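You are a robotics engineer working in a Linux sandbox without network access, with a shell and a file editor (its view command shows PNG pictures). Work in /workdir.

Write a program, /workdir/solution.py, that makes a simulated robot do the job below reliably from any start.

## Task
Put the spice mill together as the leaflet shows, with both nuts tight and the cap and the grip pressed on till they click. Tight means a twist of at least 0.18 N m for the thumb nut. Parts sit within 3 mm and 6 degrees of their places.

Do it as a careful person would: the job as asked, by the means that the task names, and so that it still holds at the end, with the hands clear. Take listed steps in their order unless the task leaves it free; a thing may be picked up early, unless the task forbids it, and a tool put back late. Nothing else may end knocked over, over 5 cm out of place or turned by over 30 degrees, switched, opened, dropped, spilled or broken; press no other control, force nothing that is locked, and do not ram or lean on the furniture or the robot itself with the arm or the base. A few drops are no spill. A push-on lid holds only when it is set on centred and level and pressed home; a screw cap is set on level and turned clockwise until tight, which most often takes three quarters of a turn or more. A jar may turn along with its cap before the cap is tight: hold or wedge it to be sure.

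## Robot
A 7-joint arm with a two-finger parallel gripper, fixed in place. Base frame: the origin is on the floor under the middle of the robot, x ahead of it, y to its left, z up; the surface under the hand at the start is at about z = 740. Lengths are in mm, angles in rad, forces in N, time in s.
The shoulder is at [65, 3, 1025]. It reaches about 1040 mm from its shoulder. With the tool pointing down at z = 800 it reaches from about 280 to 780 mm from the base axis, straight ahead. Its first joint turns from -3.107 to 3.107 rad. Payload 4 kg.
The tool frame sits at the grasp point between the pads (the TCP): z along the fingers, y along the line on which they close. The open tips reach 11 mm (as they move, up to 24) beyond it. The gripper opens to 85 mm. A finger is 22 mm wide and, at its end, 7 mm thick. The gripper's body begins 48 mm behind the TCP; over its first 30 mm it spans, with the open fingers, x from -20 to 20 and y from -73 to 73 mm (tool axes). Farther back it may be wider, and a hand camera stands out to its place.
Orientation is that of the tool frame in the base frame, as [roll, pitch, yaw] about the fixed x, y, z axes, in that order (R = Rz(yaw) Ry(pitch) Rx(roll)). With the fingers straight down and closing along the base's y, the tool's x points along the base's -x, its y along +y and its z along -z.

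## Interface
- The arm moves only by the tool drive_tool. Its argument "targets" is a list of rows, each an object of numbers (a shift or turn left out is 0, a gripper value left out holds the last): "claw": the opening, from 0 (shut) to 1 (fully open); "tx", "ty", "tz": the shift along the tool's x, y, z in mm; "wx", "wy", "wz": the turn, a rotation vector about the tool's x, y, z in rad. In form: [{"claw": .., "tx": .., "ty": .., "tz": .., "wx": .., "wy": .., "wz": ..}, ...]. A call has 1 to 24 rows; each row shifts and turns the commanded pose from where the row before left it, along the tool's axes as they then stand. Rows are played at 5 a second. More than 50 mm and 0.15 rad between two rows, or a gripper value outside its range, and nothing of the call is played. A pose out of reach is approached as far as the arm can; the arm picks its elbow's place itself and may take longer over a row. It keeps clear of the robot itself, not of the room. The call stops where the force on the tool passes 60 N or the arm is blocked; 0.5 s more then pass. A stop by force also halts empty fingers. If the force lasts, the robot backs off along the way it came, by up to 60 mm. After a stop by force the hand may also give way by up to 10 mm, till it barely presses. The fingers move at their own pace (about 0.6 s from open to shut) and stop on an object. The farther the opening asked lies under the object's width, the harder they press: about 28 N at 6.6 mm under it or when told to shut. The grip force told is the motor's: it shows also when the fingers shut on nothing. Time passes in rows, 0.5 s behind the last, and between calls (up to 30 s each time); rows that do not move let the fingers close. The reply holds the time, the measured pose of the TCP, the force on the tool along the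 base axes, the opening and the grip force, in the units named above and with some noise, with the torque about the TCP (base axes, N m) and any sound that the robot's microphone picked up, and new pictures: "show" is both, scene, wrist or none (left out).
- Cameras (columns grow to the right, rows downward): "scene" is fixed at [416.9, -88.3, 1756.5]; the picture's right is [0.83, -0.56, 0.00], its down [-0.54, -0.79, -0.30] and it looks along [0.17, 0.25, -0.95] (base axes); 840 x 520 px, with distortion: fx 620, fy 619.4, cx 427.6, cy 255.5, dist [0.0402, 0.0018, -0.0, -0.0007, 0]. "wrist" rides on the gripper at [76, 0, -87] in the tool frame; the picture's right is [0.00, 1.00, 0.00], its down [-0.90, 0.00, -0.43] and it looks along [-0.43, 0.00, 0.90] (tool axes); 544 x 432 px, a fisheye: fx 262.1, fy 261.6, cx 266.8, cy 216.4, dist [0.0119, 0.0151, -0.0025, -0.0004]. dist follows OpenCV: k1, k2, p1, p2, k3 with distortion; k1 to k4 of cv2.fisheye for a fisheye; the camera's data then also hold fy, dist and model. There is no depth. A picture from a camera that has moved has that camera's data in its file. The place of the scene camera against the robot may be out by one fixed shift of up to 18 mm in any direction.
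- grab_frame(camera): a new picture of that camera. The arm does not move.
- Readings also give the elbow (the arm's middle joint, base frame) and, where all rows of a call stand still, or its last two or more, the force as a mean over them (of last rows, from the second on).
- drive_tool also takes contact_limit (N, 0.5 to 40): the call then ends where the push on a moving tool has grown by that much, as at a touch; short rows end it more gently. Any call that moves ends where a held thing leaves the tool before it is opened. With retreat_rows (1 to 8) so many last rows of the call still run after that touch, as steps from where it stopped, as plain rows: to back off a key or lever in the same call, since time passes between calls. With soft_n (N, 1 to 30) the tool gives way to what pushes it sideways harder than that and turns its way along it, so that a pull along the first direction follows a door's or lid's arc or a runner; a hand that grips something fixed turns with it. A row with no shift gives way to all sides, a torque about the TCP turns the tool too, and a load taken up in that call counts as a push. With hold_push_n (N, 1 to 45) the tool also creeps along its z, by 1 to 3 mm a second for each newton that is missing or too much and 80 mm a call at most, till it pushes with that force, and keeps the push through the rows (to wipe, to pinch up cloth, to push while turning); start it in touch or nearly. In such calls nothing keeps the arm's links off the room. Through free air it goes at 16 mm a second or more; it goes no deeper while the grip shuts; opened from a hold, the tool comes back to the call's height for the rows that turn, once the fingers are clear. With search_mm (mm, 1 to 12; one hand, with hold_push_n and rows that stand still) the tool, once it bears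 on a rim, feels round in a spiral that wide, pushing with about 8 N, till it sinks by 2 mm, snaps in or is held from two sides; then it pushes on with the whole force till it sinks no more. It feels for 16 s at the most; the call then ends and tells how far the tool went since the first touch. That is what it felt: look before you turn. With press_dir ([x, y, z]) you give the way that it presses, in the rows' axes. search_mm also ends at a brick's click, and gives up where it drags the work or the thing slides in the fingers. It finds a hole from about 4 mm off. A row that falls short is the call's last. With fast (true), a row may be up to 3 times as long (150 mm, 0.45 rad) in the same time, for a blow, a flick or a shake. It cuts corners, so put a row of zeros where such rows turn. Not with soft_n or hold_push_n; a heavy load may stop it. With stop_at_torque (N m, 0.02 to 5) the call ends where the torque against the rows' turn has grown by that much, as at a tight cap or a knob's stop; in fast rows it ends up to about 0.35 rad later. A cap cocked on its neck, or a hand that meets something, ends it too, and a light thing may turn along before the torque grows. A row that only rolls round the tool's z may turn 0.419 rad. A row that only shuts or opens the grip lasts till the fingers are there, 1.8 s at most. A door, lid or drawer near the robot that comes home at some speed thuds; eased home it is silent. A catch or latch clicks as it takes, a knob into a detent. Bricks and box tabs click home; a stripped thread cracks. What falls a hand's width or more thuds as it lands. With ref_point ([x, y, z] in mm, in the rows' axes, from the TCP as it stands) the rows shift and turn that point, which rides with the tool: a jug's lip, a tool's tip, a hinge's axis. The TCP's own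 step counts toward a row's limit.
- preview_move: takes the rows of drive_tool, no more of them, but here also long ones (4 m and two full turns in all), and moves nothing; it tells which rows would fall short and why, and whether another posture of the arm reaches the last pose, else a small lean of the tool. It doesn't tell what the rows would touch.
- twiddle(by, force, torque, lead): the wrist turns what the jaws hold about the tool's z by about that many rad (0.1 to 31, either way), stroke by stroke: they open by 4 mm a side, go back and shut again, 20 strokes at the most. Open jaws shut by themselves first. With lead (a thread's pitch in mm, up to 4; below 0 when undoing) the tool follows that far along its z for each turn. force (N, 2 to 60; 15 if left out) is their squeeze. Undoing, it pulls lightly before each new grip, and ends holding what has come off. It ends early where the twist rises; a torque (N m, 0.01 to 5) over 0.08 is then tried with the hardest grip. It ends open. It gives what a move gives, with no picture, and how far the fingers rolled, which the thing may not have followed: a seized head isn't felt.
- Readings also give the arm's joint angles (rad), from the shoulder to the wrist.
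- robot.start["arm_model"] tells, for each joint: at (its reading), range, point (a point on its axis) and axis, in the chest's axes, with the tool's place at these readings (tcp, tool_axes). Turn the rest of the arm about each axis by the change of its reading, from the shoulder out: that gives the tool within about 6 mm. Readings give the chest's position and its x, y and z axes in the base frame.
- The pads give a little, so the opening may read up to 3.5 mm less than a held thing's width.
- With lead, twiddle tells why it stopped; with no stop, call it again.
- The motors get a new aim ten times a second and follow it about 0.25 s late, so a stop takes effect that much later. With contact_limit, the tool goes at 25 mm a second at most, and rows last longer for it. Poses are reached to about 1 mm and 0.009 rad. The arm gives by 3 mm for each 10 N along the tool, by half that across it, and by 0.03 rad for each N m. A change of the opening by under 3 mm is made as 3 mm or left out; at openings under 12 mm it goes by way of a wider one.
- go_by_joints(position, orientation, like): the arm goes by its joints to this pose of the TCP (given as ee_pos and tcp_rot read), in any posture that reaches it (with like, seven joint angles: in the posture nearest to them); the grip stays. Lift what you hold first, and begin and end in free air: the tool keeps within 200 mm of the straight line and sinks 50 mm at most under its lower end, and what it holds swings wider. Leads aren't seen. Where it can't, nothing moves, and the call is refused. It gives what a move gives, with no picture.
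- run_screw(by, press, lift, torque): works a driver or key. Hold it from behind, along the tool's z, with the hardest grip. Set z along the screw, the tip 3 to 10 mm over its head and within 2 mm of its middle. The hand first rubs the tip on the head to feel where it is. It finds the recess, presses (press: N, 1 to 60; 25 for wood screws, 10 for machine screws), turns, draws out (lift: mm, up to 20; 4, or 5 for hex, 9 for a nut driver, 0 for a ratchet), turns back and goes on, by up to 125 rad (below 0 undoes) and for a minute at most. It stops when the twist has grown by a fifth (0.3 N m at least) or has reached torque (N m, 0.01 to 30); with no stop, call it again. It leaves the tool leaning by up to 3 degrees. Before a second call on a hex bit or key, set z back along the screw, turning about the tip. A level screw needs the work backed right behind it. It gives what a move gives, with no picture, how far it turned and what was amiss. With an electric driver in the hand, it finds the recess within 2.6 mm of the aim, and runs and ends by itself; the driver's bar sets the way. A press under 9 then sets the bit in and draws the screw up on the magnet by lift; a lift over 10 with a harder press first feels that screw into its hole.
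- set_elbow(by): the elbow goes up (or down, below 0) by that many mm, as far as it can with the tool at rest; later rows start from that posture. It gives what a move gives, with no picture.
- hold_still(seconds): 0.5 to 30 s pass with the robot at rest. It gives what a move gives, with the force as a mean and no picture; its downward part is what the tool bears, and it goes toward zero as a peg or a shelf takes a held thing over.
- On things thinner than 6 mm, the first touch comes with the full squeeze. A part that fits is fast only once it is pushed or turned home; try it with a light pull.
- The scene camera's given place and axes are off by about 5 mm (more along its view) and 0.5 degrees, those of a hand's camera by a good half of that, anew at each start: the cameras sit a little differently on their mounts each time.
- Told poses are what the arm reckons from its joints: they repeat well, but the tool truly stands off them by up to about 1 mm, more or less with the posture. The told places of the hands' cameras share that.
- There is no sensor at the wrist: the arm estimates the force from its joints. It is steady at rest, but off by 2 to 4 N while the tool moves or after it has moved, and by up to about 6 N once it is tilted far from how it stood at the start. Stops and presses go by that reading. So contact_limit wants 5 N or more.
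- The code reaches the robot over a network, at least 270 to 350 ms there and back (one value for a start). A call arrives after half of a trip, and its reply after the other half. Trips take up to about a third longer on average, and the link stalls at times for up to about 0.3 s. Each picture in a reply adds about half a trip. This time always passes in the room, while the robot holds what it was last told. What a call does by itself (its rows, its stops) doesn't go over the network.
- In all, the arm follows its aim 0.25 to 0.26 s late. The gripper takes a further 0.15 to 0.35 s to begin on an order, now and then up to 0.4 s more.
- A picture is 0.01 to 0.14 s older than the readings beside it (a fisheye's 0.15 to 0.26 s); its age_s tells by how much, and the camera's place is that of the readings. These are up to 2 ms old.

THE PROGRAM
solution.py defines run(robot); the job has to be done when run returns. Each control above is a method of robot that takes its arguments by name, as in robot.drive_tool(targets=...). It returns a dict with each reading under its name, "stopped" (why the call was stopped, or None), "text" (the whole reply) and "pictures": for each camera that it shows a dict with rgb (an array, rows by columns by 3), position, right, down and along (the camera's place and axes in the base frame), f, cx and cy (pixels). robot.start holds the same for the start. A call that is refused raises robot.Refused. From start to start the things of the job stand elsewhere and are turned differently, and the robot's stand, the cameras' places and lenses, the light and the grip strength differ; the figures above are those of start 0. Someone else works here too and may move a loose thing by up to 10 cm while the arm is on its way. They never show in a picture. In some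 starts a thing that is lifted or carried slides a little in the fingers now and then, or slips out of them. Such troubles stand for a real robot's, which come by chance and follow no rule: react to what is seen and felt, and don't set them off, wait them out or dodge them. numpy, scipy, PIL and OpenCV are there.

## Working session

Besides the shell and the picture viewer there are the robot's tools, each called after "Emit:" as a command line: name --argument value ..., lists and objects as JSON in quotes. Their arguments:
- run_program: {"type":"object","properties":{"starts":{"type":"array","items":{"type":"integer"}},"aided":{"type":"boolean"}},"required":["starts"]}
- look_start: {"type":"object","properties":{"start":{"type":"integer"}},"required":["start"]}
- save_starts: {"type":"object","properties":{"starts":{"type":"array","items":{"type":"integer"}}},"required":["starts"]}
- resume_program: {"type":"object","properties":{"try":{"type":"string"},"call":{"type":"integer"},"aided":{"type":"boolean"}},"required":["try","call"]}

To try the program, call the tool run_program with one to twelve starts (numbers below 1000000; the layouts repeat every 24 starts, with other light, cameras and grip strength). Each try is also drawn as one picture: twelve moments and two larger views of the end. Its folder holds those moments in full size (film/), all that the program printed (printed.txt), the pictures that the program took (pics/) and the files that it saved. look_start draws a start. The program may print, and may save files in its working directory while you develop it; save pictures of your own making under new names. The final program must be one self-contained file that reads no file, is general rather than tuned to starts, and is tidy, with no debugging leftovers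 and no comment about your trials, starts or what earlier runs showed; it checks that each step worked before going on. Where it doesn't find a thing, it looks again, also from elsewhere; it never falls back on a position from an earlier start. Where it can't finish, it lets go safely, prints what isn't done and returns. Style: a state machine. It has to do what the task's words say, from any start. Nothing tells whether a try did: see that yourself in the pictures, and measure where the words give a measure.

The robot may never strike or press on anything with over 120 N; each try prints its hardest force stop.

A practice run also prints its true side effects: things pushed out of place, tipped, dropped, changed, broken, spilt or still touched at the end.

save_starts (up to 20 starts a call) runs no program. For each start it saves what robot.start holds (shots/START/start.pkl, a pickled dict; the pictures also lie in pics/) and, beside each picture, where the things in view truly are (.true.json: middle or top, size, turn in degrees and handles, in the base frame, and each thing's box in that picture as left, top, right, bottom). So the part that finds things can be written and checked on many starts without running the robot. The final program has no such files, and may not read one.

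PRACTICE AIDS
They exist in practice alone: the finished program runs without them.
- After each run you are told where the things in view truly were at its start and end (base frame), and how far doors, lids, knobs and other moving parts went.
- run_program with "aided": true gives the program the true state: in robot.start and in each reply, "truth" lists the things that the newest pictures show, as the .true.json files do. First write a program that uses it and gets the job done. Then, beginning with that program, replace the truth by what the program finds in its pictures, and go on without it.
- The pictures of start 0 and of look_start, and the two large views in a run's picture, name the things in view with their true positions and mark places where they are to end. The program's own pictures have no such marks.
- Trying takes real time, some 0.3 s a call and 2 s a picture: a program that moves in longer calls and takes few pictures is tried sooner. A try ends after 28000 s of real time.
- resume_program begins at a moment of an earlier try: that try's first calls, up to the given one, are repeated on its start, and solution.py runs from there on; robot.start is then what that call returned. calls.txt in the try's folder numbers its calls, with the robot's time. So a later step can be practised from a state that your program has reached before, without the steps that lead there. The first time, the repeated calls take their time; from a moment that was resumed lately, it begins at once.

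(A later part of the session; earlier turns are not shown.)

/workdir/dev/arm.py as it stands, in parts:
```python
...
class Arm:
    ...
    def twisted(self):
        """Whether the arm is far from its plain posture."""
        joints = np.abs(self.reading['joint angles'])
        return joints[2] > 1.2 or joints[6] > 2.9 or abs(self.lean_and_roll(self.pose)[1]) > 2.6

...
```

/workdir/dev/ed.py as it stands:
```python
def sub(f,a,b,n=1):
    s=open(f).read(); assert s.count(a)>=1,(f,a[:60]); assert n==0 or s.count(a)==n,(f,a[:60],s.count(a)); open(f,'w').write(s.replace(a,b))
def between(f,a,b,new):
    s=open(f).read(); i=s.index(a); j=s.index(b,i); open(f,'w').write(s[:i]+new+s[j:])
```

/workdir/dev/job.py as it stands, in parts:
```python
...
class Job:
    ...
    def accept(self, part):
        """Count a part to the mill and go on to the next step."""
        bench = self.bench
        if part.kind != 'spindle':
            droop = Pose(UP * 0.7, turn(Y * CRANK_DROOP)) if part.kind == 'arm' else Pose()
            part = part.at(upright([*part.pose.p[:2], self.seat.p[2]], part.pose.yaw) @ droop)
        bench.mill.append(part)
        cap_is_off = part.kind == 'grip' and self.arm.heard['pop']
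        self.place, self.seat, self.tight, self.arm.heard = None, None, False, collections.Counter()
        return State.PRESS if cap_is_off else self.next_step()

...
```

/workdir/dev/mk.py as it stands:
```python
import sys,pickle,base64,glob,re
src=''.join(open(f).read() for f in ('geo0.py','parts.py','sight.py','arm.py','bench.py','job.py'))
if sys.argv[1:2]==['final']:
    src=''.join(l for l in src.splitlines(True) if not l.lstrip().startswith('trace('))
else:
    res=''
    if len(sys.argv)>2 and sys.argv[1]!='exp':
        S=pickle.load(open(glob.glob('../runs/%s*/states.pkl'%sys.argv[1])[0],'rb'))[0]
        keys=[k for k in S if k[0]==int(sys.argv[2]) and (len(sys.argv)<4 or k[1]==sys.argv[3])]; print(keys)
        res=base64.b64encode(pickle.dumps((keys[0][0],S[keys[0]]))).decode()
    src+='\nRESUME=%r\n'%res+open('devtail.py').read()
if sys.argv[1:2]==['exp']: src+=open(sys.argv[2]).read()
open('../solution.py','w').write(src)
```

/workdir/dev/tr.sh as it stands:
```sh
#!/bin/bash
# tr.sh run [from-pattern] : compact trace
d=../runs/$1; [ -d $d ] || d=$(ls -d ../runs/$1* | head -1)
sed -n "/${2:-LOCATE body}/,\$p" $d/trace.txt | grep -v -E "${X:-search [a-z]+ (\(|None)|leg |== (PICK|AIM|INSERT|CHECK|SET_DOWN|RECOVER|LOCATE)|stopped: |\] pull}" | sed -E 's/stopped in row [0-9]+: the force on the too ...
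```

Emit:
run_program --starts '[229,231,232,233,234,235]' --aided true

```text
start 229: the program ran to its end; ended at 1188 s after 313 calls; force stops 0; side effects: none; picture: runs/028_start229/film.png
truly, at the start (base frame, mm): spice mill body middle [711.0, 75.0, 792.0], turned 127.0 degrees; spice catcher middle [661.0, 374.0, 762.0], turned -94.0 degrees; mill deck middle [754.0, 327.0, 756.0], turned -94.0 degrees; grinding ring middle [568.0, 281.0, 755.0], turned -94.0 degrees; grinding spindle middle [652.0, 265.0, 805.0], turned -94.0 degrees; brass hopper middle [744.0, -170.0, 767.0], turned -90.0 degrees; hopper cover middle [654.0, -110.0, 750.0], turned -90.0 degrees; red collar middle [654.0, -190.0, 750.0], turned -90.0 degrees; crank arm middle [584.0, -147.0, 756.0], turned 103.0 degrees; thumb nut middle [578.0, 420.0, 752.0], turned -94.0 degrees; thumb nut middle [574.0, 359.0, 752.0], turned -94.0 degrees; spindle cap middle [654.0, -250.0, 753.0], turned -90.0 degrees; crank grip middle [582.0, -356.0, 753.0], turned -57.0 degrees; tea towel middle [442.0, -499.0, 764.0], its own corners [[556.0, -515.0, 741.0], [463.0, -470.0, 741.0], [323.0, -545.0, 741.0], [390.0, -458.0, 741.0]], 19% lying open; blue mill tray middle [652.0, -170.0, 746.0], turned -90.0 degrees
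truly, at the end (base frame, mm): spice mill body middle [558.0, 80.0, 792.0], turned -81.0 degrees; spice catcher middle [546.0, 78.0, 771.0], turned -81.0 degrees; mill deck middle [559.0, 80.0, 821.0], turned -81.0 degrees; grinding ring middle [559.0, 79.0, 822.0], turned -112.0 degrees; brass hopper middle [558.0, 80.0, 854.0], turned -81.0 degrees; hopper cover middle [558.0, 80.0, 881.0], turned -49.0 degrees; red collar middle [558.0, 80.0, 891.0], turned -68.0 degrees; crank arm middle [565.0, 42.0, 905.0], turned -80.0 degrees; thumb nut middle [568.0, 13.0, 843.0], turned 171.0 degrees; thumb nut middle [547.0, 147.0, 843.0], turned -166.0 degrees; spindle cap middle [558.0, 79.0, 915.0], turned -24.0 degrees; crank grip middle [572.0, 4.0, 920.0], turned 72.0 degrees; blue mill tray middle [652.0, -170.0, 746.0], turned -90.0 degrees; teal mill tray middle [662.0, 334.0, 749.0], turned -94.0 degrees
hopper: it is not clearly where it was
The mill is put together.

start 231: the program ran to its end; ended at 1256 s after 344 calls; force stops 0; side effects: none; picture: runs/028_start231/film.png
truly, at the start (base frame, mm): spice mill body middle [506.0, 503.0, 792.0], turned -136.0 degrees; spice catcher middle [301.0, 679.0, 762.0], turned -42.0 degrees; mill deck middle [395.0, 724.0, 756.0], turned -42.0 degrees; grinding ring middle [319.0, 548.0, 755.0], turned -42.0 degrees; grinding spindle middle [383.0, 605.0, 805.0], turned -42.0 degrees; brass hopper middle [753.0, 378.0, 767.0], turned -39.0 degrees; hopper cover middle [650.0, 345.0, 750.0], turned -39.0 degrees; red collar middle [712.0, 295.0, 750.0], turned -39.0 degrees; crank arm middle [607.0, 261.0, 756.0], turned -39.0 degrees; thumb nut middle [214.0, 642.0, 752.0],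 turned -42.0 degrees; thumb nut middle [260.0, 601.0, 752.0], turned -42.0 degrees; spindle cap middle [759.0, 257.0, 753.0], turned -39.0 degrees; crank grip middle [699.0, 155.0, 759.0], turned -160.0 degrees; teal mill tray middle [334.0, 656.0, 749.0], turned -42.0 degrees
truly, at the end (base frame, mm): spice mill body middle [403.0, 365.0, 792.0], turned -43.0 degrees; spice catcher middle [394.0, 357.0, 771.0], turned -43.0 degrees; mill deck middle [403.0, 366.0, 821.0], turned -43.0 degrees; brass hopper middle [403.0, 365.0, 854.0], turned -43.0 degrees; hopper cover middle [403.0, 365.0, 881.0], turned -6.0 degrees; red collar middle [403.0, 365.0, 891.0], turned -21.0 degrees; crank arm middle [431.0, 339.0, 905.0], turned -43.0 degrees; thumb nut middle [453.0, 319.0, 843.0], turned -159.0 degrees; thumb nut middle [353.0, 411.0, 843.0], turned -99.0 degrees; spindle cap middle [404.0, 365.0, 915.0], turned 7.0 degrees; crank grip middle [459.0, 313.0, 920.0], turned 104.0 degrees; blue mill tray middle [695.0, 306.0, 746.0], turned -39.0 degrees; teal mill tray middle [334.0, 655.0, 749.0], turned -42.0 degrees
grinding ring: the fingers did not close on it
grinding ring: something is in the way of the fingers
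The mill is put together.

start 232: the program ran to its end; ended at 1229 s after 336 calls; force stops 0; side effects: none; picture: runs/028_start232/film.png
truly, at the start (base frame, mm): spice mill body middle [655.0, -89.0, 792.0], turned -90.0 degrees; spice catcher middle [667.0, 222.0, 762.0], turned -94.0 degrees; mill deck middle [761.0, 176.0, 756.0], turned -94.0 degrees; grinding ring middle [575.0, 128.0, 755.0], turned -94.0 degrees; grinding spindle middle [660.0, 113.0, 805.0], turned -94.0 degrees; brass hopper middle [744.0, -320.0, 767.0], turned -90.0 degrees; hopper cover middle [654.0, -260.0, 750.0], turned -90.0 degrees; red collar middle [654.0, -340.0, 750.0], turned -90.0 degrees; crank arm middle [495.0, -322.0, 751.0], turned 76.0 degrees; thumb nut middle [584.0, 268.0, 752.0], turned -94.0 degrees; thumb nut middle [580.0, 206.0, 752.0], turned -94.0 degrees; spindle cap middle [654.0, -400.0, 753.0], turned -90.0 degrees; crank grip middle [641.0, -486.0, 753.0], turned 78.0 degrees; teal mill tray middle [669.0, 182.0, 749.0], turned -94.0 degrees
truly, at the end (base frame, mm): spice mill body middle [561.0, -65.0, 792.0], turned -97.0 degrees; spice catcher middle [549.0, -63.0, 771.0], turned -97.0 degrees; mill deck middle [562.0, -65.0, 821.0], turned -98.0 degrees; grinding ring middle [562.0, -65.0, 822.0], turned -130.0 degrees; brass hopper middle [561.0, -64.0, 854.0], turned -97.0 degrees; hopper cover middle [561.0, -64.0, 881.0], turned -66.0 degrees; red collar middle [561.0, -64.0, 891.0], turned -74.0 degrees; crank arm middle [557.0, -102.0, 906.0], turned -96.0 degrees; thumb nut middle [552.0, -132.0, 843.0], turned 169.0 degrees; thumb nut middle [570.0, 3.0, 843.0], turned -151.0 degrees; spindle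 cap middle [561.0, -64.0, 915.0], turned -49.0 degrees; crank grip middle [553.0, -140.0, 920.0], turned -89.0 degrees; teal mill tray middle [669.0, 182.0, 749.0], turned -94.0 degrees; blue mill tray middle [652.0, -320.0, 746.0], turned -90.0 degrees
crank arm: the fingers did not close on it
The mill is put together.

start 233: the program ran to its end; ended at 1132 s after 310 calls; force stops 0; side effects: none; picture: runs/028_start233/film.png
truly, at the start (base frame, mm): spice mill body middle [633.0, 71.0, 792.0], turned -47.0 degrees; spice catcher middle [657.0, 384.0, 762.0], turned -90.0 degrees; mill deck middle [754.0, 345.0, 756.0], turned -90.0 degrees; grinding ring middle [572.0, 283.0, 755.0], turned -90.0 degrees; grinding spindle middle [657.0, 274.0, 805.0], turned -90.0 degrees; brass hopper middle [757.0, -190.0, 767.0], turned -85.0 degrees; hopper cover middle [663.0, -138.0, 750.0], turned -85.0 degrees; red collar middle [669.0, -217.0, 750.0], turned -85.0 degrees; crank arm middle [562.0, -237.0, 756.0], turned -89.0 degrees; thumb nut middle [571.0, 423.0, 752.0], turned -90.0 degrees; thumb nut middle [572.0, 361.0, 752.0], turned -90.0 degrees; spindle cap middle [674.0, -277.0, 753.0], turned -85.0 degrees; crank grip middle [491.0, -243.0, 753.0], turned -89.0 degrees; blue mill tray middle [666.0, -198.0, 746.0], turned -85.0 degrees
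truly, at the end (base frame, mm): spice mill body middle [549.0, 73.0, 792.0], turned -82.0 degrees; spice catcher middle [537.0, 71.0, 771.0], turned -82.0 degrees; mill deck middle [549.0, 73.0, 821.0], turned -82.0 degrees; grinding ring middle [550.0, 73.0, 822.0], turned -107.0 degrees; brass hopper middle [549.0, 72.0, 854.0], turned -82.0 degrees; hopper cover middle [549.0, 72.0, 881.0], turned -38.0 degrees; red collar middle [550.0, 71.0, 892.0], turned -54.0 degrees; crank arm middle [556.0, 35.0, 905.0], turned -81.0 degrees; thumb nut middle [539.0, 140.0, 843.0], turned 177.0 degrees; thumb nut middle [559.0, 5.0, 843.0], turned -163.0 degrees; spindle cap middle [550.0, 71.0, 915.0], turned -30.0 degrees; crank grip middle [562.0, -4.0, 919.0], turned -42.0 degrees; blue mill tray middle [666.0, -198.0, 746.0], turned -85.0 degrees; teal mill tray middle [662.0, 344.0, 749.0], turned -90.0 degrees
The mill is put together.

start 234: the program ran to its end; ended at 1227 s after 323 calls; force stops 0; side effects: none; picture: runs/028_start234/film.png
truly, at the start (base frame, mm): spice mill body middle [586.0, 75.0, 792.0], turned 107.0 degrees; spice catcher middle [658.0, 362.0, 762.0], turned -89.0 degrees; mill deck middle [755.0, 324.0, 756.0], turned -89.0 degrees; grinding ring middle [574.0, 261.0, 755.0], turned -89.0 degrees; grinding spindle middle [659.0, 252.0, 805.0], turned -89.0 degrees; brass hopper middle [765.0, -216.0, 767.0], turned -94.0 degrees; hopper cover middle [679.0, -151.0, 750.0], turned -94.0 degrees; red collar middle [674.0, -230.0, 750.0], turned -94.0 degrees; crank arm middle [586.0, -200.0, 756.0], turned -94.0 degrees; thumb nut middle [572.0, 401.0, 752.0], turned -89.0 degrees; thumb nut middle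 [573.0, 339.0, 752.0], turned -89.0 degrees; spindle cap middle [670.0, -290.0, 753.0], turned -94.0 degrees; crank grip middle [515.0, -192.0, 753.0], turned -173.0 degrees
truly, at the end (base frame, mm): spice mill body middle [552.0, 54.0, 792.0], turned -84.0 degrees; spice catcher middle [540.0, 53.0, 771.0], turned -83.0 degrees; mill deck middle [552.0, 54.0, 821.0], turned -84.0 degrees; grinding ring middle [552.0, 54.0, 822.0], turned -133.0 degrees; brass hopper middle [553.0, 54.0, 854.0], turned -84.0 degrees; hopper cover middle [553.0, 54.0, 881.0], turned -41.0 degrees; red collar middle [554.0, 55.0, 891.0], turned -58.0 degrees; crank arm middle [559.0, 17.0, 905.0], turned -82.0 degrees; thumb nut middle [560.0, -14.0, 843.0], turned 168.0 degrees; thumb nut middle [545.0, 121.0, 843.0], turned -160.0 degrees; spindle cap middle [554.0, 54.0, 915.0], turned -26.0 degrees; crank grip middle [565.0, -21.0, 920.0], turned -115.0 degrees; blue mill tray middle [673.0, -210.0, 746.0], turned -94.0 degrees; teal mill tray middle [663.0, 322.0, 749.0], turned -89.0 degrees
grinding ring: something is in the way of the fingers
The mill is put together.

start 235: the program ran to its end; ended at 1162 s after 313 calls; force stops 0; side effects: none; picture: runs/028_start235/film.png
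truly, at the start (base frame, mm): spice mill body middle [534.0, 506.0, 792.0], turned 149.0 degrees; spice catcher middle [289.0, 695.0, 762.0], turned -41.0 degrees; mill deck middle [383.0, 742.0, 756.0], turned -41.0 degrees; grinding ring middle [309.0, 565.0, 755.0], turned -41.0 degrees; grinding spindle middle [372.0, 623.0, 805.0], turned -41.0 degrees; brass hopper middle [752.0, 371.0, 767.0], turned -45.0 degrees; hopper cover middle [646.0, 349.0, 750.0], turned -45.0 degrees; red collar middle [703.0, 293.0, 750.0], turned -45.0 degrees; crank arm middle [772.0, 82.0, 751.0], turned 41.0 degrees; thumb nut middle [203.0, 657.0, 752.0], turned -41.0 degrees; thumb nut middle [250.0, 616.0, 752.0], turned -41.0 degrees; spindle cap middle [745.0, 250.0, 753.0], turned -45.0 degrees; crank grip middle [705.0, 206.0, 759.0], turned 82.0 degrees
truly, at the end (base frame, mm): spice mill body middle [396.0, 378.0, 792.0], turned -42.0 degrees; spice catcher middle [387.0, 369.0, 771.0], turned -41.0 degrees; mill deck middle [395.0, 378.0, 821.0], turned -41.0 degrees; grinding ring middle [396.0, 379.0, 822.0], turned -74.0 degrees; brass hopper middle [396.0, 378.0, 854.0], turned -42.0 degrees; hopper cover middle [396.0, 379.0, 881.0], turned -5.0 degrees; red collar middle [396.0, 379.0, 891.0], turned -20.0 degrees; crank arm middle [424.0, 353.0, 905.0], turned -43.0 degrees; thumb nut middle [446.0, 333.0, 843.0], turned -162.0 degrees; thumb nut middle [345.0, 423.0, 843.0], turned -99.0 degrees; spindle cap middle [396.0, 378.0, 915.0], turned 18.0 degrees; crank grip middle [452.0, 326.0, 920.0], turned 112.0 degrees; blue mill tray middle [687.0, 305.0, 746.0], turned -45.0 degrees; teal mill tray middle [322.0, 673.0, 749.0], turned -41.0 degrees
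The mill is put together.
```

```bash
cd /workdir/runs; for d in 028_*; do echo -n "$d: "; grep -E "PROBE" $d/trace.txt | sed -E 's/.*PROBE \(([^)]*)\) ([-0-9.]+) .*/(\1) \2;/' | tr '\n' ' ' | sed 's/\([0-9]\)0\([,)]\)/\1\2/g'; echo; done; cd ../dev; for s in 231 234; do W=170 X='search [a-z]+ (\(|None)|stopped: |\] pull|novel' ./tr.sh 028_start$s "LOCATE grinding" | head -28; echo; done;  W=170 ./tr.sh 028_start232 "LOCATE crank arm" | head -14
```

```text
028_start229: (0, 0) 0.62; (1.2, 0) 0.30; (-1.2, 0) 0.13; (0, 1.2) -0.14; (0, -1.2) 0.04; (1.8, 0) 1.61; (-1.8, 0) -0.07; (0, 1.8) 1.12; (0, -1.8) -0.11; 
028_start231: (0, 0) -0.39; (1.2, 0) -0.46; (-1.2, 0) 0.55; (0, 1.2) 0.16; (0, -1.2) 0.03; (1.8, 0) -0.24; (-1.8, 0) 1.41; (0, 1.8) 1.95; (0, -1.8) -0.09; 
028_start232: (0, 0) -0.04; (1.2, 0) 1.06; (-1.2, 0) -0.25; (0, 1.2) 0.25; (0, -1.2) 0.22; (1.8, 0) 0.60; (-1.8, 0) 0.53; (0, 1.8) 1.20; (0, -1.8) 0.02; 
028_start233: (0, 0) 0.30; (1.2, 0) 0.64; (-1.2, 0) 0.40; (0, 1.2) 0.44; (0, -1.2) -0.38; (1.8, 0) -0.19; (-1.8, 0) 0.69; (0, 1.8) 0.72; (0, -1.8) -0.54; 
028_start234: (0, 0) -0.22; (1.2, 0) 0.23; (-1.2, 0) -0.34; (0, 1.2) -0.45; (0, -1.2) -0.52; (1.8, 0) 1.25; (-1.8, 0) 1.10; (0, 1.8) 1.40; (0, -1.8) 0.37; 
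028_start235: (0, 0) 0.24; (1.2, 0) 0.24; (-1.2, 0) 2.70; (0, 1.2) 1.74; (0, -1.2) -0.19; (1.8, 0) 0.04; (-1.8, 0) 0.67; (0, 1.8) 1.82; (0, -1.8) -0.20; 
[51] == LOCATE grinding ring t=189
[52] close [319.46 547.49 754.79] [0.04 -0.29 0.15] -1.30 0.00 0.81
[52] == PICK grinding ring t=192
[52] grasp [319.46 547.49 776.38] ([-0. -0. 0.], 0.16) 72 False ([-0. 0. 0.], 0.01)
[54] leg 8 [0.64 0.61 0.12] (-0.50, 0.10, 1.10)
[55] leg 0 [0.04 -0.69 -0.18] (0.00, 0.50, 0.60)
[56] closed [0.43 -0. 0.32] 0.00 18.90 (0.00, 0.50, 0.60)
[56] SETBACK the fingers did not close on it 
[56] == RECOVER grinding ring t=201
[59] == LOCATE grinding ring t=206
[59] == SURVEY grinding ring t=206
[60] == LOCATE grinding ring t=209
[60] == EXAMINE grinding ring t=209
[63] examined 3 [341.48 639.36 754.6 ] [-0.24 -0.82 -0.05] -60.59 0.00 0.77
[63] == PICK grinding ring t=232
[63] grasp [341.48 639.36 776.19] ([0. -0. 0.], 1.19) 72 False ([-0. 0. 0.], 0.01)
[65] leg 8 [0.12 -0.96 0.11] (-0.30, 1.30, 0.60)
[69] leg 0 [-0.48 -0.26 4.91] (-0.30, -0.80, 1.10)
[69] SETBACK something is in the way of the fingers 
[69] == RECOVER grinding ring t=246
[71] == LOCATE grinding ring t=249
[71] == EXAMINE grinding ring t=249
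[75] examined 3 [341.36 639.17 754.6 ] [-0.12 -0.19 0. ] -59.08 0.00 0.71
[75] == PICK grinding ring t=266
[75] grasp [341.36 639.17 776.19] ([0. 0. 0.], 0.17) 63 False ([-0. 0. 0.], 0.01)
[77] leg 8 [-0.06 0.63 0.21] (-0.30, 0.80, 1.50)
[78] leg 0 [0.34 -0.17 -0.09] (0.60, 0.70, 0.40)
[79] closed [-0.14 -0. 0.61] 53.80 24.00 (0.70, 0.70, 0.50)

[52] == LOCATE grinding ring t=192
[53] close [571.98 260.5 754.83] [-0.08 -0.36 0.16] -2.83 0.00 0.81
[53] == PICK grinding ring t=196
[53] grasp [571.98 260.5 776.42] ([-0. -0. 0.], 0.00) 72 False ([-0. 0. 0.], 0.01)
[55] leg 8 [-0.18 -0.1 0.08] (-0.50, 1.00, 1.90)
[59] leg 0 [-0.48 -0. 3.68] (-0.80, 0.60, 2.20)
[59] SETBACK something is in the way of the fingers 
[59] == RECOVER grinding ring t=206
[61] == LOCATE grinding ring t=209
[61] == EXAMINE grinding ring t=209
[64] examined 3 [598.02 244.47 754.6 ] [26.04 -16.03 -0.23] 57.59 0.00 0.77
[64] == PICK grinding ring t=222
[64] grasp [598.02 244.47 776.19] ([-0. -0. 0.], 0.32) 72 False ([-0. 0. 0.], 0.01)
[66] leg 8 [-0.42 -0.17 0.01] (1.00, 0.70, 0.90)
[67] leg 0 [0.08 -0.07 -0.29] (0.60, 0.90, 0.20)
[68] closed [-0.09 -0. 0.31] 52.80 38.80 (0.40, 1.50, -0.20)
[69] == AIM grinding ring t=237
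[70] load [-0.27 -0.14 -0.71] [0. 0.01 0. ] 0.56
[70] mill [551.69 53.74 740.14] [0.22 -0.14 -0.08] -0.10 0.69
[70] guide [-0.09 0.31 81.98] -0.02 0.72
[70] == INSERT grinding ring t=241
[72] leg 17 [-0.06 -0.82 0.47] (-0.40, 1.80, 0.10)
[73] leg 12 [-0.56 0.48 -0.33] (0.10, 1.40, 0.80)
[75] in 0.26 [-0.5 1.19 72.17] (-0.50, 0.90, 1.50) None
[77] == CHECK grinding ring t=255
[77] mill [551.13 53.47 740.08] [-0.55 -0.27 -0.06] 0.03 0.72
[77] check [-0.88 1.81 71.78] 0.79 104.96 0.67 (0.67, 0.48, 0.26, 0.28, 0.25)
[77] == LOCATE spindle t=255

[170] square 1.19 0.55
[171] close [495.71 -321.27 750.97] [0.4 0.87 -0.03] 76.58 0.00 0.73
[171] grasp [487.11 -357.28 765.54] ([-0. -0. 0.], -1.11) 30.80 False ([0. 0. 0.], 1.59)
[177] closed [-0.87 0. 2.26] 0.00 24.70 (0.10, 0.30, 5.00)
[177] SETBACK the fingers did not close on it 
[180] == SURVEY crank arm t=830
[182] square 1.55 0.62
[182] == EXAMINE crank arm t=855
[185] examined 3 [454.31 -395.55 751. ] [-0.28 0.73 -0.02] 89.61 0.00 0.76
[185] novel 1.00 1.00
[185] grasp [454.06 -432.58 765.54] ([-0. -0. 0.], -0.75) 39.80 False ([0. 0. 0.], 1.60)
[189] closed [-0.42 -0. 0.26] 22.00 30.90 (1.10, -0.80, 1.70)
[192] load [0.11 1.42 -0.08] [0. -0. -0.01] 0.76
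[192] mill [562.16 -63.94 739.46] [0.03 0.39 0.04] -0.25 0.72
```

```bash
cd /workdir/dev; sed -i 's/Pose(UP \* 0.7, turn(Y \* CRANK_DROOP))/Pose(UP * 0.3, turn(Y * CRANK_DROOP))/' job.py; python mk.py; python -m py_compile ../solution.py
```

```text
(no output)
```

Emit:
run_program --starts '[236,237,238,239,240,241,242,243]'

```text
start 236: the program ran to its end; ended at 1147 s after 284 calls; force stops 0; side effects: none; picture: runs/029_start236/film.png
truly, at the start (base frame, mm): spice mill body middle [635.0, 14.0, 792.0], turned -5.0 degrees; spice catcher middle [647.0, 345.0, 762.0], turned -83.0 degrees; mill deck middle [748.0, 317.0, 756.0], turned -83.0 degrees; grinding ring middle [575.0, 236.0, 755.0], turned -83.0 degrees; grinding spindle middle [660.0, 236.0, 805.0], turned -83.0 degrees; brass hopper middle [754.0, -242.0, 767.0], turned -88.0 degrees; hopper cover middle [662.0, -185.0, 750.0], turned -88.0 degrees; red collar middle [664.0, -265.0, 750.0], turned -88.0 degrees; crank arm middle [570.0, -207.0, 756.0], turned -88.0 degrees; thumb nut middle [558.0, 375.0, 752.0], turned -83.0 degrees; thumb nut middle [565.0, 313.0, 752.0], turned -83.0 degrees; spindle cap middle [666.0, -325.0, 753.0], turned -88.0 degrees; crank grip middle [482.0, -269.0, 753.0], turned 179.0 degrees; tea towel middle [442.0, -549.0, 764.0], its own corners [[556.0, -565.0, 741.0], [462.0, -520.0, 741.0], [323.0, -595.0, 741.0], [390.0, -508.0, 741.0]], 19% lying open; blue mill tray middle [662.0, -245.0, 746.0], turned -88.0 degrees
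truly, at the end (base frame, mm): spice mill body middle [560.0, 30.0, 792.0], turned -87.0 degrees; spice catcher middle [547.0, 28.0, 771.0], turned -87.0 degrees; mill deck middle [561.0, 30.0, 821.0], turned -87.0 degrees; grinding ring middle [561.0, 30.0, 822.0], turned -108.0 degrees; brass hopper middle [561.0, 30.0, 854.0], turned -87.0 degrees; hopper cover middle [561.0, 30.0, 881.0], turned -42.0 degrees; red collar middle [562.0, 30.0, 891.0], turned -61.0 degrees; crank arm middle [564.0, -8.0, 905.0], turned -86.0 degrees; thumb nut middle [564.0, -38.0, 843.0], turned 176.0 degrees; thumb nut middle [556.0, 98.0, 843.0], turned -141.0 degrees; spindle cap middle [561.0, 29.0, 915.0], turned -29.0 degrees; crank grip middle [567.0, -47.0, 920.0], turned -78.0 degrees; blue mill tray middle [662.0, -245.0, 746.0], turned -88.0 degrees; teal mill tray middle [657.0, 306.0, 749.0], turned -83.0 degrees
red collar: it does not go in
red collar: it does not go in
crank grip: the arm has come to a limit
The mill is put together.

start 237: the program ran to its end; ended at 1110 s after 268 calls; force stops 0; side effects: none; picture: runs/029_start237/film.png
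truly, at the start (base frame, mm): spice mill body middle [472.0, 440.0, 792.0], turned -111.0 degrees; spice catcher middle [304.0, 699.0, 762.0], turned -48.0 degrees; mill deck middle [402.0, 734.0, 756.0], turned -48.0 degrees; grinding ring middle [307.0, 568.0, 755.0], turned -48.0 degrees; grinding spindle middle [377.0, 617.0, 805.0], turned -48.0 degrees; brass hopper middle [760.0, 364.0, 767.0], turned -45.0 degrees; hopper cover middle [654.0, 343.0, 750.0], turned -45.0 degrees; red collar middle [711.0, 286.0, 750.0], turned -45.0 degrees; crank arm middle [650.0, 222.0, 756.0], turned 4.0 degrees; thumb nut middle [213.0, 672.0, 752.0], turned -48.0 degrees; thumb nut middle [255.0, 626.0, 752.0], turned -48.0 degrees; spindle cap middle [754.0, 244.0, 753.0], turned -45.0 degrees; crank grip middle [658.0, 94.0, 753.0], turned -133.0 degrees
truly, at the end (base frame, mm): spice mill body middle [391.0, 366.0, 792.0], turned -43.0 degrees; spice catcher middle [383.0, 356.0, 771.0], turned -43.0 degrees; mill deck middle [391.0, 366.0, 821.0], turned -43.0 degrees; grinding ring middle [391.0, 367.0, 822.0], turned -70.0 degrees; brass hopper middle [391.0, 366.0, 854.0], turned -43.0 degrees; hopper cover middle [391.0, 366.0, 881.0], turned -12.0 degrees; red collar middle [392.0, 366.0, 891.0], turned -23.0 degrees; crank arm middle [419.0, 340.0, 905.0], turned -43.0 degrees; thumb nut middle [440.0, 319.0, 843.0], turned -164.0 degrees; thumb nut middle [341.0, 412.0, 843.0], turned -151.0 degrees; spindle cap middle [392.0, 365.0, 915.0], turned 9.0 degrees; crank grip middle [448.0, 313.0, 919.0], turned -30.0 degrees; blue mill tray middle [696.0, 299.0, 746.0], turned -45.0 degrees; teal mill tray middle [334.0, 672.0, 749.0], turned -48.0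 degrees
The mill is put together.

start 238: the program ran to its end; ended at 1009 s after 244 calls; force stops 0; side effects: none; picture: runs/029_start238/film.png
truly, at the start (base frame, mm): spice mill body middle [687.0, 0.0, 792.0], turned 173.0 degrees; spice catcher middle [663.0, 317.0, 762.0], turned -96.0 degrees; mill deck middle [755.0, 268.0, 756.0], turned -96.0 degrees; grinding ring middle [568.0, 226.0, 755.0], turned -96.0 degrees; grinding spindle middle [652.0, 208.0, 805.0], turned -96.0 degrees; brass hopper middle [754.0, -213.0, 767.0], turned -89.0 degrees; hopper cover middle [663.0, -155.0, 750.0], turned -89.0 degrees; red collar middle [665.0, -235.0, 750.0], turned -89.0 degrees; crank arm middle [538.0, -405.0, 751.0], turned -168.0 degrees; thumb nut middle [582.0, 366.0, 752.0], turned -96.0 degrees; thumb nut middle [576.0, 304.0, 752.0], turned -96.0 degrees; spindle cap middle [666.0, -295.0, 753.0], turned -89.0 degrees; crank grip middle [565.0, -231.0, 759.0], turned 26.0 degrees; teal mill tray middle [664.0, 277.0, 749.0], turned -96.0 degrees
truly, at the end (base frame, mm): spice mill body middle [564.0, 31.0, 792.0], turned -87.0 degrees; spice catcher middle [552.0, 32.0, 771.0], turned -87.0 degrees; mill deck middle [564.0, 32.0, 821.0], turned -87.0 degrees; grinding ring middle [565.0, 32.0, 822.0], turned -116.0 degrees; brass hopper middle [564.0, 32.0, 854.0], turned -87.0 degrees; hopper cover middle [565.0, 32.0, 881.0], turned -44.0 degrees; red collar middle [564.0, 31.0, 891.0], turned -62.0 degrees; crank arm middle [567.0, -6.0, 906.0], turned -86.0 degrees; thumb nut middle [560.0, 99.0, 843.0], turned -167.0 degrees; thumb nut middle [568.0, -37.0, 843.0], turned -141.0 degrees; spindle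 cap middle [565.0, 31.0, 915.0], turned -39.0 degrees; crank grip middle [570.0, -45.0, 920.0], turned -79.0 degrees; blue mill tray middle [663.0, -215.0, 746.0], turned -89.0 degrees; teal mill tray middle [664.0, 277.0, 749.0], turned -96.0 degrees
The mill is put together.

start 239: the program ran to its end; ended at 1217 s after 301 calls; force stops 0; side effects: none; picture: runs/029_start239/film.png
truly, at the start (base frame, mm): spice mill body middle [587.0, -25.0, 792.0], turned -175.0 degrees; spice catcher middle [665.0, 278.0, 762.0], turned -96.0 degrees; mill deck middle [756.0, 228.0, 756.0], turned -96.0 degrees; grinding ring middle [569.0, 188.0, 755.0], turned -96.0 degrees; grinding spindle middle [652.0, 169.0, 805.0], turned -96.0 degrees; brass hopper middle [747.0, -246.0, 767.0], turned -94.0 degrees; hopper cover middle [661.0, -180.0, 750.0], turned -94.0 degrees; red collar middle [656.0, -260.0, 750.0], turned -94.0 degrees; crank arm middle [557.0, -267.0, 756.0], turned -63.0 degrees; thumb nut middle [584.0, 327.0, 752.0], turned -96.0 degrees; thumb nut middle [577.0, 266.0, 752.0], turned -96.0 degrees; spindle cap middle [652.0, -320.0, 753.0], turned -94.0 degrees; crank grip middle [549.0, -435.0, 753.0], turned -139.0 degrees; teal mill tray middle [665.0, 238.0, 749.0], turned -96.0 degrees
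truly, at the end (base frame, mm): spice mill body middle [560.0, 2.0, 792.0], turned -90.0 degrees; spice catcher middle [548.0, 2.0, 771.0], turned -90.0 degrees; mill deck middle [559.0, 3.0, 821.0], turned -90.0 degrees; grinding ring middle [560.0, 3.0, 822.0], turned -113.0 degrees; brass hopper middle [560.0, 3.0, 854.0], turned -90.0 degrees; hopper cover middle [560.0, 3.0, 881.0], turned -52.0 degrees; red collar middle [560.0, 3.0, 891.0], turned -79.0 degrees; crank arm middle [561.0, -34.0, 906.0], turned -90.0 degrees; thumb nut middle [560.0, -66.0, 843.0], turned 168.0 degrees; thumb nut middle [559.0, 70.0, 843.0], turned -144.0 degrees; spindle cap middle [561.0, 3.0, 915.0], turned -41.0 degrees; crank grip middle [562.0, -73.0, 920.0], turned -74.0 degrees; blue mill tray middle [655.0, -240.0, 746.0], turned -94.0 degrees; teal mill tray middle [665.0, 238.0, 749.0], turned -96.0 degrees
deck: stopped in row 3: the held thing left the tool; the commanded pose is now the measured one
deck: something is in the way of the fingers
first thumb nut: it has shifted in the fingers
first thumb nut: it has shifted in the fingers
The mill is put together.

start 240: the program ran to its end; ended at 1025 s after 249 calls; force stops 0; side effects: none; picture: runs/029_start240/film.png
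truly, at the start (base frame, mm): spice mill body middle [618.0, 80.0, 792.0], turned -61.0 degrees; spice catcher middle [668.0, 382.0, 762.0], turned -93.0 degrees; mill deck middle [762.0, 337.0, 756.0], turned -93.0 degrees; grinding ring middle [578.0, 286.0, 755.0], turned -93.0 degrees; grinding spindle middle [662.0, 272.0, 805.0], turned -93.0 degrees; brass hopper middle [754.0, -172.0, 767.0], turned -92.0 degrees; hopper cover middle [665.0, -109.0, 750.0], turned -92.0 degrees; red collar middle [663.0, -189.0, 750.0], turned -92.0 degrees; crank arm middle [571.0, -194.0, 756.0], turned -62.0 degrees; thumb nut middle [585.0, 426.0, 752.0], turned -93.0 degrees; thumb nut middle [582.0, 364.0, 752.0], turned -93.0 degrees; spindle cap middle [661.0, -249.0, 753.0], turned -92.0 degrees; crank grip middle [491.0, -104.0, 753.0], turned 49.0 degrees
truly, at the end (base frame, mm): spice mill body middle [551.0, 87.0, 792.0], turned -80.0 degrees; spice catcher middle [539.0, 85.0, 771.0], turned -80.0 degrees; mill deck middle [552.0, 87.0, 821.0], turned -80.0 degrees; grinding ring middle [552.0, 87.0, 822.0], turned -111.0 degrees; brass hopper middle [551.0, 87.0, 854.0], turned -80.0 degrees; hopper cover middle [551.0, 87.0, 881.0], turned -37.0 degrees; red collar middle [551.0, 88.0, 891.0], turned -67.0 degrees; crank arm middle [559.0, 50.0, 905.0], turned -78.0 degrees; thumb nut middle [564.0, 20.0, 843.0], turned 168.0 degrees; thumb nut middle [539.0, 154.0, 843.0], turned -167.0 degrees; spindle cap middle [552.0, 86.0, 915.0], turned -13.0 degrees; crank grip middle [567.0, 12.0, 920.0], turned -14.0 degrees; blue mill tray middle [662.0, -169.0, 746.0], turned -92.0 degrees; teal mill tray middle [671.0, 342.0, 749.0], turned -93.0 degrees
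The mill is put together.

start 241: the program ran to its end; ended at 1020 s after 243 calls; force stops 0; side effects: none; picture: runs/029_start241/film.png
truly, at the start (base frame, mm): spice mill body middle [455.0, 483.0, 792.0], turned 177.0 degrees; spice catcher middle [256.0, 728.0, 762.0], turned -42.0 degrees; mill deck middle [350.0, 773.0, 756.0], turned -42.0 degrees; grinding ring middle [274.0, 598.0, 755.0], turned -42.0 degrees; grinding spindle middle [338.0, 654.0, 805.0], turned -42.0 degrees; brass hopper middle [740.0, 380.0, 767.0], turned -43.0 degrees; hopper cover middle [635.0, 354.0, 750.0], turned -43.0 degrees; red collar middle [694.0, 300.0, 750.0], turned -43.0 degrees; crank arm middle [583.0, 286.0, 756.0], turned 101.0 degrees; thumb nut middle [169.0, 691.0, 752.0], turned -42.0 degrees; thumb nut middle [216.0, 650.0, 752.0], turned -42.0 degrees; spindle cap middle [738.0, 259.0, 753.0], turned -43.0 degrees; crank grip middle [700.0, 222.0, 759.0], turned -8.0 degrees; tea towel middle [736.0, -41.0, 764.0], its own corners [[828.0, 28.0, 741.0], [730.0, -6.0, 741.0], [685.0, -157.0, 741.0], [670.0, -48.0, 741.0]], 19% lying open; blue mill tray middle [678.0, 312.0, 746.0], turned -43.0 degrees
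truly, at the end (base frame, mm): spice mill body middle [370.0, 399.0, 792.0], turned -38.0 degrees; spice catcher middle [362.0, 388.0, 771.0], turned -37.0 degrees; mill deck middle [371.0, 400.0, 821.0], turned -38.0 degrees; grinding ring middle [371.0, 400.0, 822.0], turned -62.0 degrees; brass hopper middle [370.0, 400.0, 854.0], turned -38.0 degrees; hopper cover middle [370.0, 400.0, 881.0], turned -3.0 degrees; red collar middle [370.0, 400.0, 891.0], turned -7.0 degrees; crank arm middle [400.0, 378.0, 906.0], turned -37.0 degrees; thumb nut middle [316.0, 440.0, 843.0], turned -117.0 degrees; thumb nut middle [424.0, 358.0, 843.0], turned -107.0 degrees; spindle cap middle [370.0, 400.0, 915.0], turned 12.0 degrees; crank grip middle [431.0, 355.0, 920.0], turned 108.0 degrees; blue mill tray middle [678.0, 312.0, 746.0], turned -43.0 degrees; teal mill tray middle [289.0, 705.0, 749.0], turned -42.0 degrees
The mill is put together.

start 242: the program ran to its end; ended at 1100 s after 269 calls; force stops 0; side effects: none; picture: runs/029_start242/film.png
truly, at the start (base frame, mm): spice mill body middle [663.0, 36.0, 792.0], turned -91.0 degrees; spice catcher middle [655.0, 320.0, 762.0], turned -93.0 degrees; mill deck middle [750.0, 275.0, 756.0], turned -93.0 degrees; grinding ring middle [565.0, 223.0, 755.0], turned -93.0 degrees; grinding spindle middle [650.0, 210.0, 805.0], turned -93.0 degrees; brass hopper middle [744.0, -220.0, 767.0], turned -90.0 degrees; hopper cover middle [654.0, -160.0, 750.0], turned -90.0 degrees; red collar middle [654.0, -240.0, 750.0], turned -90.0 degrees; crank arm middle [493.0, -295.0, 751.0], turned -96.0 degrees; thumb nut middle [571.0, 363.0, 752.0], turned -93.0 degrees; thumb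 nut middle [569.0, 301.0, 752.0], turned -93.0 degrees; spindle cap middle [654.0, -300.0, 753.0], turned -90.0 degrees; crank grip middle [575.0, -192.0, 759.0], turned 73.0 degrees
truly, at the end (base frame, mm): spice mill body middle [555.0, 32.0, 792.0], turned -87.0 degrees; spice catcher middle [543.0, 31.0, 771.0], turned -87.0 degrees; mill deck middle [555.0, 31.0, 821.0], turned -87.0 degrees; grinding ring middle [555.0, 31.0, 822.0], turned -106.0 degrees; brass hopper middle [554.0, 31.0, 854.0], turned -87.0 degrees; hopper cover middle [554.0, 31.0, 881.0], turned -51.0 degrees; red collar middle [554.0, 31.0, 891.0], turned -63.0 degrees; crank arm middle [556.0, -7.0, 905.0], turned -87.0 degrees; thumb nut middle [558.0, -36.0, 843.0], turned 165.0 degrees; thumb nut middle [551.0, 99.0, 843.0], turned -159.0 degrees; spindle cap middle [554.0, 31.0, 915.0], turned -34.0 degrees; crank grip middle [558.0, -45.0, 920.0], turned -131.0 degrees; blue mill tray middle [652.0, -220.0, 746.0], turned -90.0 degrees; teal mill tray middle [658.0, 279.0, 749.0], turned -93.0 degrees
The mill is put together.

start 243: the program ran to its end; ended at 1036 s after 244 calls; force stops 0; side effects: none; picture: runs/029_start243/film.png
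truly, at the start (base frame, mm): spice mill body middle [594.0, 14.0, 792.0], turned -13.0 degrees; spice catcher middle [660.0, 342.0, 762.0], turned -88.0 degrees; mill deck middle [758.0, 305.0, 756.0], turned -88.0 degrees; grinding ring middle [578.0, 240.0, 755.0], turned -88.0 degrees; grinding spindle middle [663.0, 232.0, 805.0], turned -88.0 degrees; brass hopper middle [748.0, -216.0, 767.0], turned -90.0 degrees; hopper cover middle [659.0, -156.0, 750.0], turned -90.0 degrees; red collar middle [658.0, -236.0, 750.0], turned -90.0 degrees; crank arm middle [567.0, -174.0, 756.0], turned -90.0 degrees; thumb nut middle [573.0, 380.0, 752.0], turned -88.0 degrees; thumb nut middle [575.0, 318.0, 752.0], turned -88.0 degrees; spindle cap middle [658.0, -296.0, 753.0], turned -90.0 degrees; crank grip middle [493.0, -216.0, 753.0], turned 60.0 degrees; blue mill tray middle [656.0, -216.0, 746.0], turned -90.0 degrees
truly, at the end (base frame, mm): spice mill body middle [561.0, 45.0, 792.0], turned -85.0 degrees; spice catcher middle [549.0, 44.0, 771.0], turned -85.0 degrees; mill deck middle [560.0, 46.0, 821.0], turned -85.0 degrees; grinding ring middle [560.0, 46.0, 822.0], turned -112.0 degrees; brass hopper middle [561.0, 45.0, 854.0], turned -86.0 degrees; hopper cover middle [561.0, 46.0, 881.0], turned -45.0 degrees; red collar middle [561.0, 45.0, 891.0], turned -61.0 degrees; crank arm middle [565.0, 8.0, 906.0], turned -84.0 degrees; thumb nut middle [566.0, -23.0, 843.0], turned 173.0 degrees; thumb nut middle [555.0, 113.0, 843.0], turned -143.0 degrees; spindle cap middle [561.0, 45.0, 915.0], turned -27.0 degrees; crank grip middle [568.0, -31.0, 920.0], turned 9.0 degrees; blue mill tray middle [656.0, -216.0, 746.0], turned -90.0 degrees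; teal mill tray middle [666.0, 303.0, 749.0], turned -88.0 degrees
The mill is put together.
```

```bash
cd /workdir/dev; W=170 ./tr.sh 029_start236 "LOCATE red" | head -22; echo; W=170 ./tr.sh 029_start239 "LOCATE deck" | head -20;  echo; W=170 ./tr.sh 029_start239 "LOCATE first" | head -24; for s in 026_start228 029_start236; do n=$(grep "come to a limit" ../runs/$s/trace.txt | head -1 | sed -E 's/^\[([0-9]+)\].*/\1/'); grep -E "^\[($((n-2))|$((n-1))|$n)\]" ../runs/$s/calls.log | sed -E 's/chest position.*chest axes[^|]*\|//; s/ft_force.*joint angles/ja/' | cut -c1-520; done
```

```text
[155] close [663.94 -265.77 749.39] [-0.88 0.28 -0.04] -20.97 0.00 0.69
[155] grasp [663.94 -265.77 770.04] ([-0. 0. 0.], 0.05) 41.80 False ([-0. 0. 0.], -0.00)
[159] closed [-0.24 -0. 0.66] 21.90 27.30 (0.00, -1.10, 1.20)
[162] load [0.02 0.99 -5.56] [0. 0. -0.] 0.59
[162] mill [560.33 28.67 739.71] [0.32 -0.14 -0.02] -0.12 0.89
[162] guide [-0.17 0.53 168.25] -0.15 0.67
[167] in 3.90 [-0.64 0.6 149.7 ] (-0.60, 0.10, 2.00) TOUCH
[168] search [-1.9, -1.1, 0.2] SANK [0.26 -0.84 149.8 ]
[170] in 4.00 [0.16 -0.84 149.8 ] (-0.40, -0.40, 1.40) TOUCH
[170] SETBACK it does not go in 
[173] load [-0. -0.43 0.21] [0. 0. -0.] 0.60
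[173] mill [560.59 28.96 739.65] [0.26 0.29 -0.06] -0.05 0.88
[173] guide [-0.3 0.45 168.26] -0.14 0.51
[178] in 3.76 [-0.21 1.18 149.54] (-0.80, -0.30, 0.30) TOUCH
[179] search [-2.1, -1.2, 0.2] SANK [0.74 -0.56 149.54]
[181] in 3.74 [0.64 -0.56 149.54] (-0.40, 0.00, -0.70) TOUCH
[181] SETBACK it does not go in 
[184] load [-0.34 0.1 0.37] [0. 0. 0.] 0.63
[187] down 2.61 (-0.70, 0.10, 1.10)
[189] == EXAMINE red collar t=879
[191] examined 2 [674.2 15.4 744.85] [0.6 -0.06 -2.81] 177.98 0.00 0.74
[191] novel 1.00 1.00

[37] close [754.85 228.77 756.12] [-1.02 -0.12 0.35] 83.84 0.01 0.86
[37] grasp [748.44 179.27 765.35] ([-0.01 -0.08 0. ], -0.36) 82 False ([0. -0.08 0. ], 0.10)
[41] closed [-0.09 -0. -0.06] 63.40 28.50 (0.50, 0.10, 0.10)
[42] SETBACK stopped in row 3: the held thing left the tool; the commanded pose is now the measured one 
[45] == SURVEY deck t=169
[46] == EXAMINE deck t=172
[49] examined 3 [753.26 229.48 755.45] [-0.63 -0.3 -0.21] 83.33 0.00 0.81
[49] novel 1.00 1.00
[49] grasp [747.47 179.92 763.87] ([-0. 0. 0.], -0.37) 82 False ([0. 0. 0.], 0.10)
[55] SETBACK something is in the way of the fingers 
[57] == EXAMINE deck t=209
[60] examined 3 [739.37 255.28 755.45] [-13.89 25.8 -0. ] 83.29 0.00 0.75
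[60] novel 1.00 1.00
[60] grasp [733.54 205.72 763.87] ([0. -0. 0.], -0.41) 82 False ([0. 0. 0.], 0.10)
[64] closed [0.03 -0. 0.33] 63.40 28.40 (0.60, -1.50, 0.00)
[67] load [-1.55 -1.22 -1.39] [-0. 0. -0.02] 0.72
[67] mill [558.28 3.03 740.33] [0.13 0.36 -0.03] -0.01 0.74
[71] in 0.88 [-0.04 0.13 70.65] (0.10, -1.00, 1.60) TOUCH
[73] mill [557.95 2.63 740.3 ] [-0.33 -0.4 -0.03] -0.11 0.65
[73] check [-0.29 0.84 70.18] 0.49 180.12 0.66 (0.66, 0.64, 0.19, 0.24, 0.24, 0.22)

[120] close [575.55 265.61 751.79] [-0.45 -0.79 -0.01] 15.19 0.00 0.80
[120] grasp [575.55 265.61 770.99] ([0. 0. 0.], 0.05) 43.30 False ([0. 0. 0.], -0.14)
[124] closed [-0.51 0. 0.31] 24.10 29.00 (-0.50, -0.40, 1.30)
[126] load [-0.17 0.35 -6.59] [0. 0. -0.] 0.75
[126] mill [558.44 2.63 740. ] [0.15 -0.24 -0.02] -0.11 0.83
[126] SETBACK it has shifted in the fingers 
[128] load [-0.24 -0.49 0.43] [0. 0. 0.] 0.75
[128] mill [558.28 2.88 739.98] [-0.16 0.26 -0.02] 0.05 0.84
[128] SETBACK it has shifted in the fingers 
[130] load [0. -0.85 -0.27] [0. 0. -0.] 0.67
[133] down 3.70 (-0.20, -1.30, 0.50)
[135] == EXAMINE first thumb nut t=425
[138] examined 3 [446.27 182.39 747.25] [0.63 -0.38 -3.74] 37.92 0.00 0.65
[138] novel 1.00 1.00
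[138] grasp [446.27 182.39 766.45] ([-0. -0. 0.], -0.04) 43.30 False ([0. 0. 0.], -0.14)
[142] closed [0.07 0. -0.05] 24.40 28.40 (-0.10, -1.20, 0.20)
[144] load [0.07 -0.25 -0.12] [0. 0. 0.] 0.79
[144] mill [558.63 2.79 739.94] [0.35 -0.09 -0.04] -0.06 0.87
[148] in -0.88 [-68.16 -1.01 100.85] (0.10, -1.10, 0.70) TOUCH
[148] == THREAD first thumb nut t=464
[150] lag [0. 0. -6.] [0. 0. -0.] (2.70, 0.30, -3.00) 526.77
[152] == SCREW first thumb nut t=472
[153] twiddle fingers rolled: 15.01 | strokes: 6 [-67.6 0.31 98.75]
[154] twiddle fingers rolled: 15.708 | strokes: 6 [-67.47 0.83 97.85]
[230] drive_tool {'show': 'wrist'} 13 -> time_s: 991.5 | ee_pos: [439.8, -249.5, 816.6] | tcp_rot: [-3.137, -0.005, -2.094] | ja: [-0.885, 0.689, -0.464, 1.789, -2.709, -0.761, 1.243] | elbow: [223.0, -209.0, 1351.0] | joints allow a turn about the tool's z of: [4.538, -2.443] | chest position: [0.2, 0.1, 1024.8] | chest axes: [[1.0, 0.0, 0.0], [0.0, 1.0, 0.0], [0.0, 0.0, 1.0]]
[231] drive_tool {'show': 'wrist'} 15 -> time_s: 995.7 | ee_pos: [431.6, -252.0, 816.5] | tcp_rot: [-3.142, -0.004, -0.595] | ja: [-1.126, 0.81, -0.846, 1.799, -2.372, -0.895, 2.466] | elbow: [183.1, -275.0, 1319.0] | joints allow a turn about the tool's z of: [6.109, -0.873] | chest position: [0.2, 0.1, 1024.8] | chest axes: [[1.0, 0.0, 0.0], [0.0, 1.0, 0.0], [0.0, 0.0, 1.0]]
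[232] drive_tool {'show': 'wrist'} 15 -> time_s: 999.3 | ee_pos: [432.5, -257.4, 817.0] | tcp_rot: [3.135, -0.004, 0.456] | ja: [-1.211, 1.702, -2.035, 1.787, -1.527, -2.049, 3.065] | elbow: [193.1, -396.0, 976.2] | out of reach, approached as far as the arm can: row 10 (row 10: joint 6, 7 at its end (1 is at the shoulder); short by 1.0 mm and 0.14 rad) | joints allow a turn about the tool's z of: [6.109, 0.0] | chest position: [0.2, 0.1, 1024.8] | chest axes: [[1.0, 0.0, 0.0], [0.0, 1.0, 0.0], [0.0, 0.0, 1.0]]
[240] drive_tool {} 7 -> time_s: 1012.2 | ee_pos: [561.7, 28.0, 960.6] | tcp_rot: [-3.14, -0.007, 0.052] | ja: [0.056, 0.52, 0.007, 1.442, -0.005, 1.173, 0.003] | elbow: [269.0, 6.0, 1390.1] | joints allow a turn about the tool's z of: [3.84, -3.84] | chest position: [0.0, 0.0, 1024.6] | chest axes: [[1.0, 0.0, 0.0], [0.0, 1.0, 0.0], [0.0, 0.0, 1.0]]
[241] drive_tool {'show': 'wrist'} 5 -> time_s: 1014.1 | ee_pos: [562.0, 28.6, 981.3] | tcp_rot: [-3.141, 0.005, 0.051] | ja: [0.059, 0.513, 0.009, 1.384, -0.003, 1.251, 0.0] | elbow: [267.1, 7.0, 1391.0] | joints allow a turn about the tool's z of: [3.84, -3.84] | chest position: [0.0, 0.0, 1024.6] | chest axes: [[1.0, 0.0, 0.0], [0.0, 1.0, 0.0], [0.0, 0.0, 1.0]]
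[242] drive_tool {'show': 'wrist'} 14 -> time_s: 1018.6 | ee_pos: [522.8, -257.1, 982.5] | tcp_rot: [3.14, 0.525, -0.021] | ja: [-0.33, 1.009, 0.278, 0.565, 0.021, 2.049, 0.522] | elbow: [395.9, -121.1, 1247.0] | out of reach, approached as far as the arm can: row 8 (row 8: joint 6 at its end (1 is at the shoulder); short by 14.0 mm and 0.035 rad) | joints allow a turn about the tool's z of: [3.665, -2.618] | chest position: [0.0, 0.0, 1024.6] | chest axes: [[1.0, 0.0, 0.0], [0.0, 1.0, 0.0], [0.0, 0.0, 1.0]]
```

```bash
cd /workdir/dev; python - <<'E'
from ed import *
sub('arm.py',"return joints[2] > 1.2 or joints[6] > 2.9 or","return joints[2] > 1.2 or joints[4] > 2.0 or joints[6] > 2.9 or")
E
python mk.py; python -m py_compile ../solution.py
```

```text
(no output)
```

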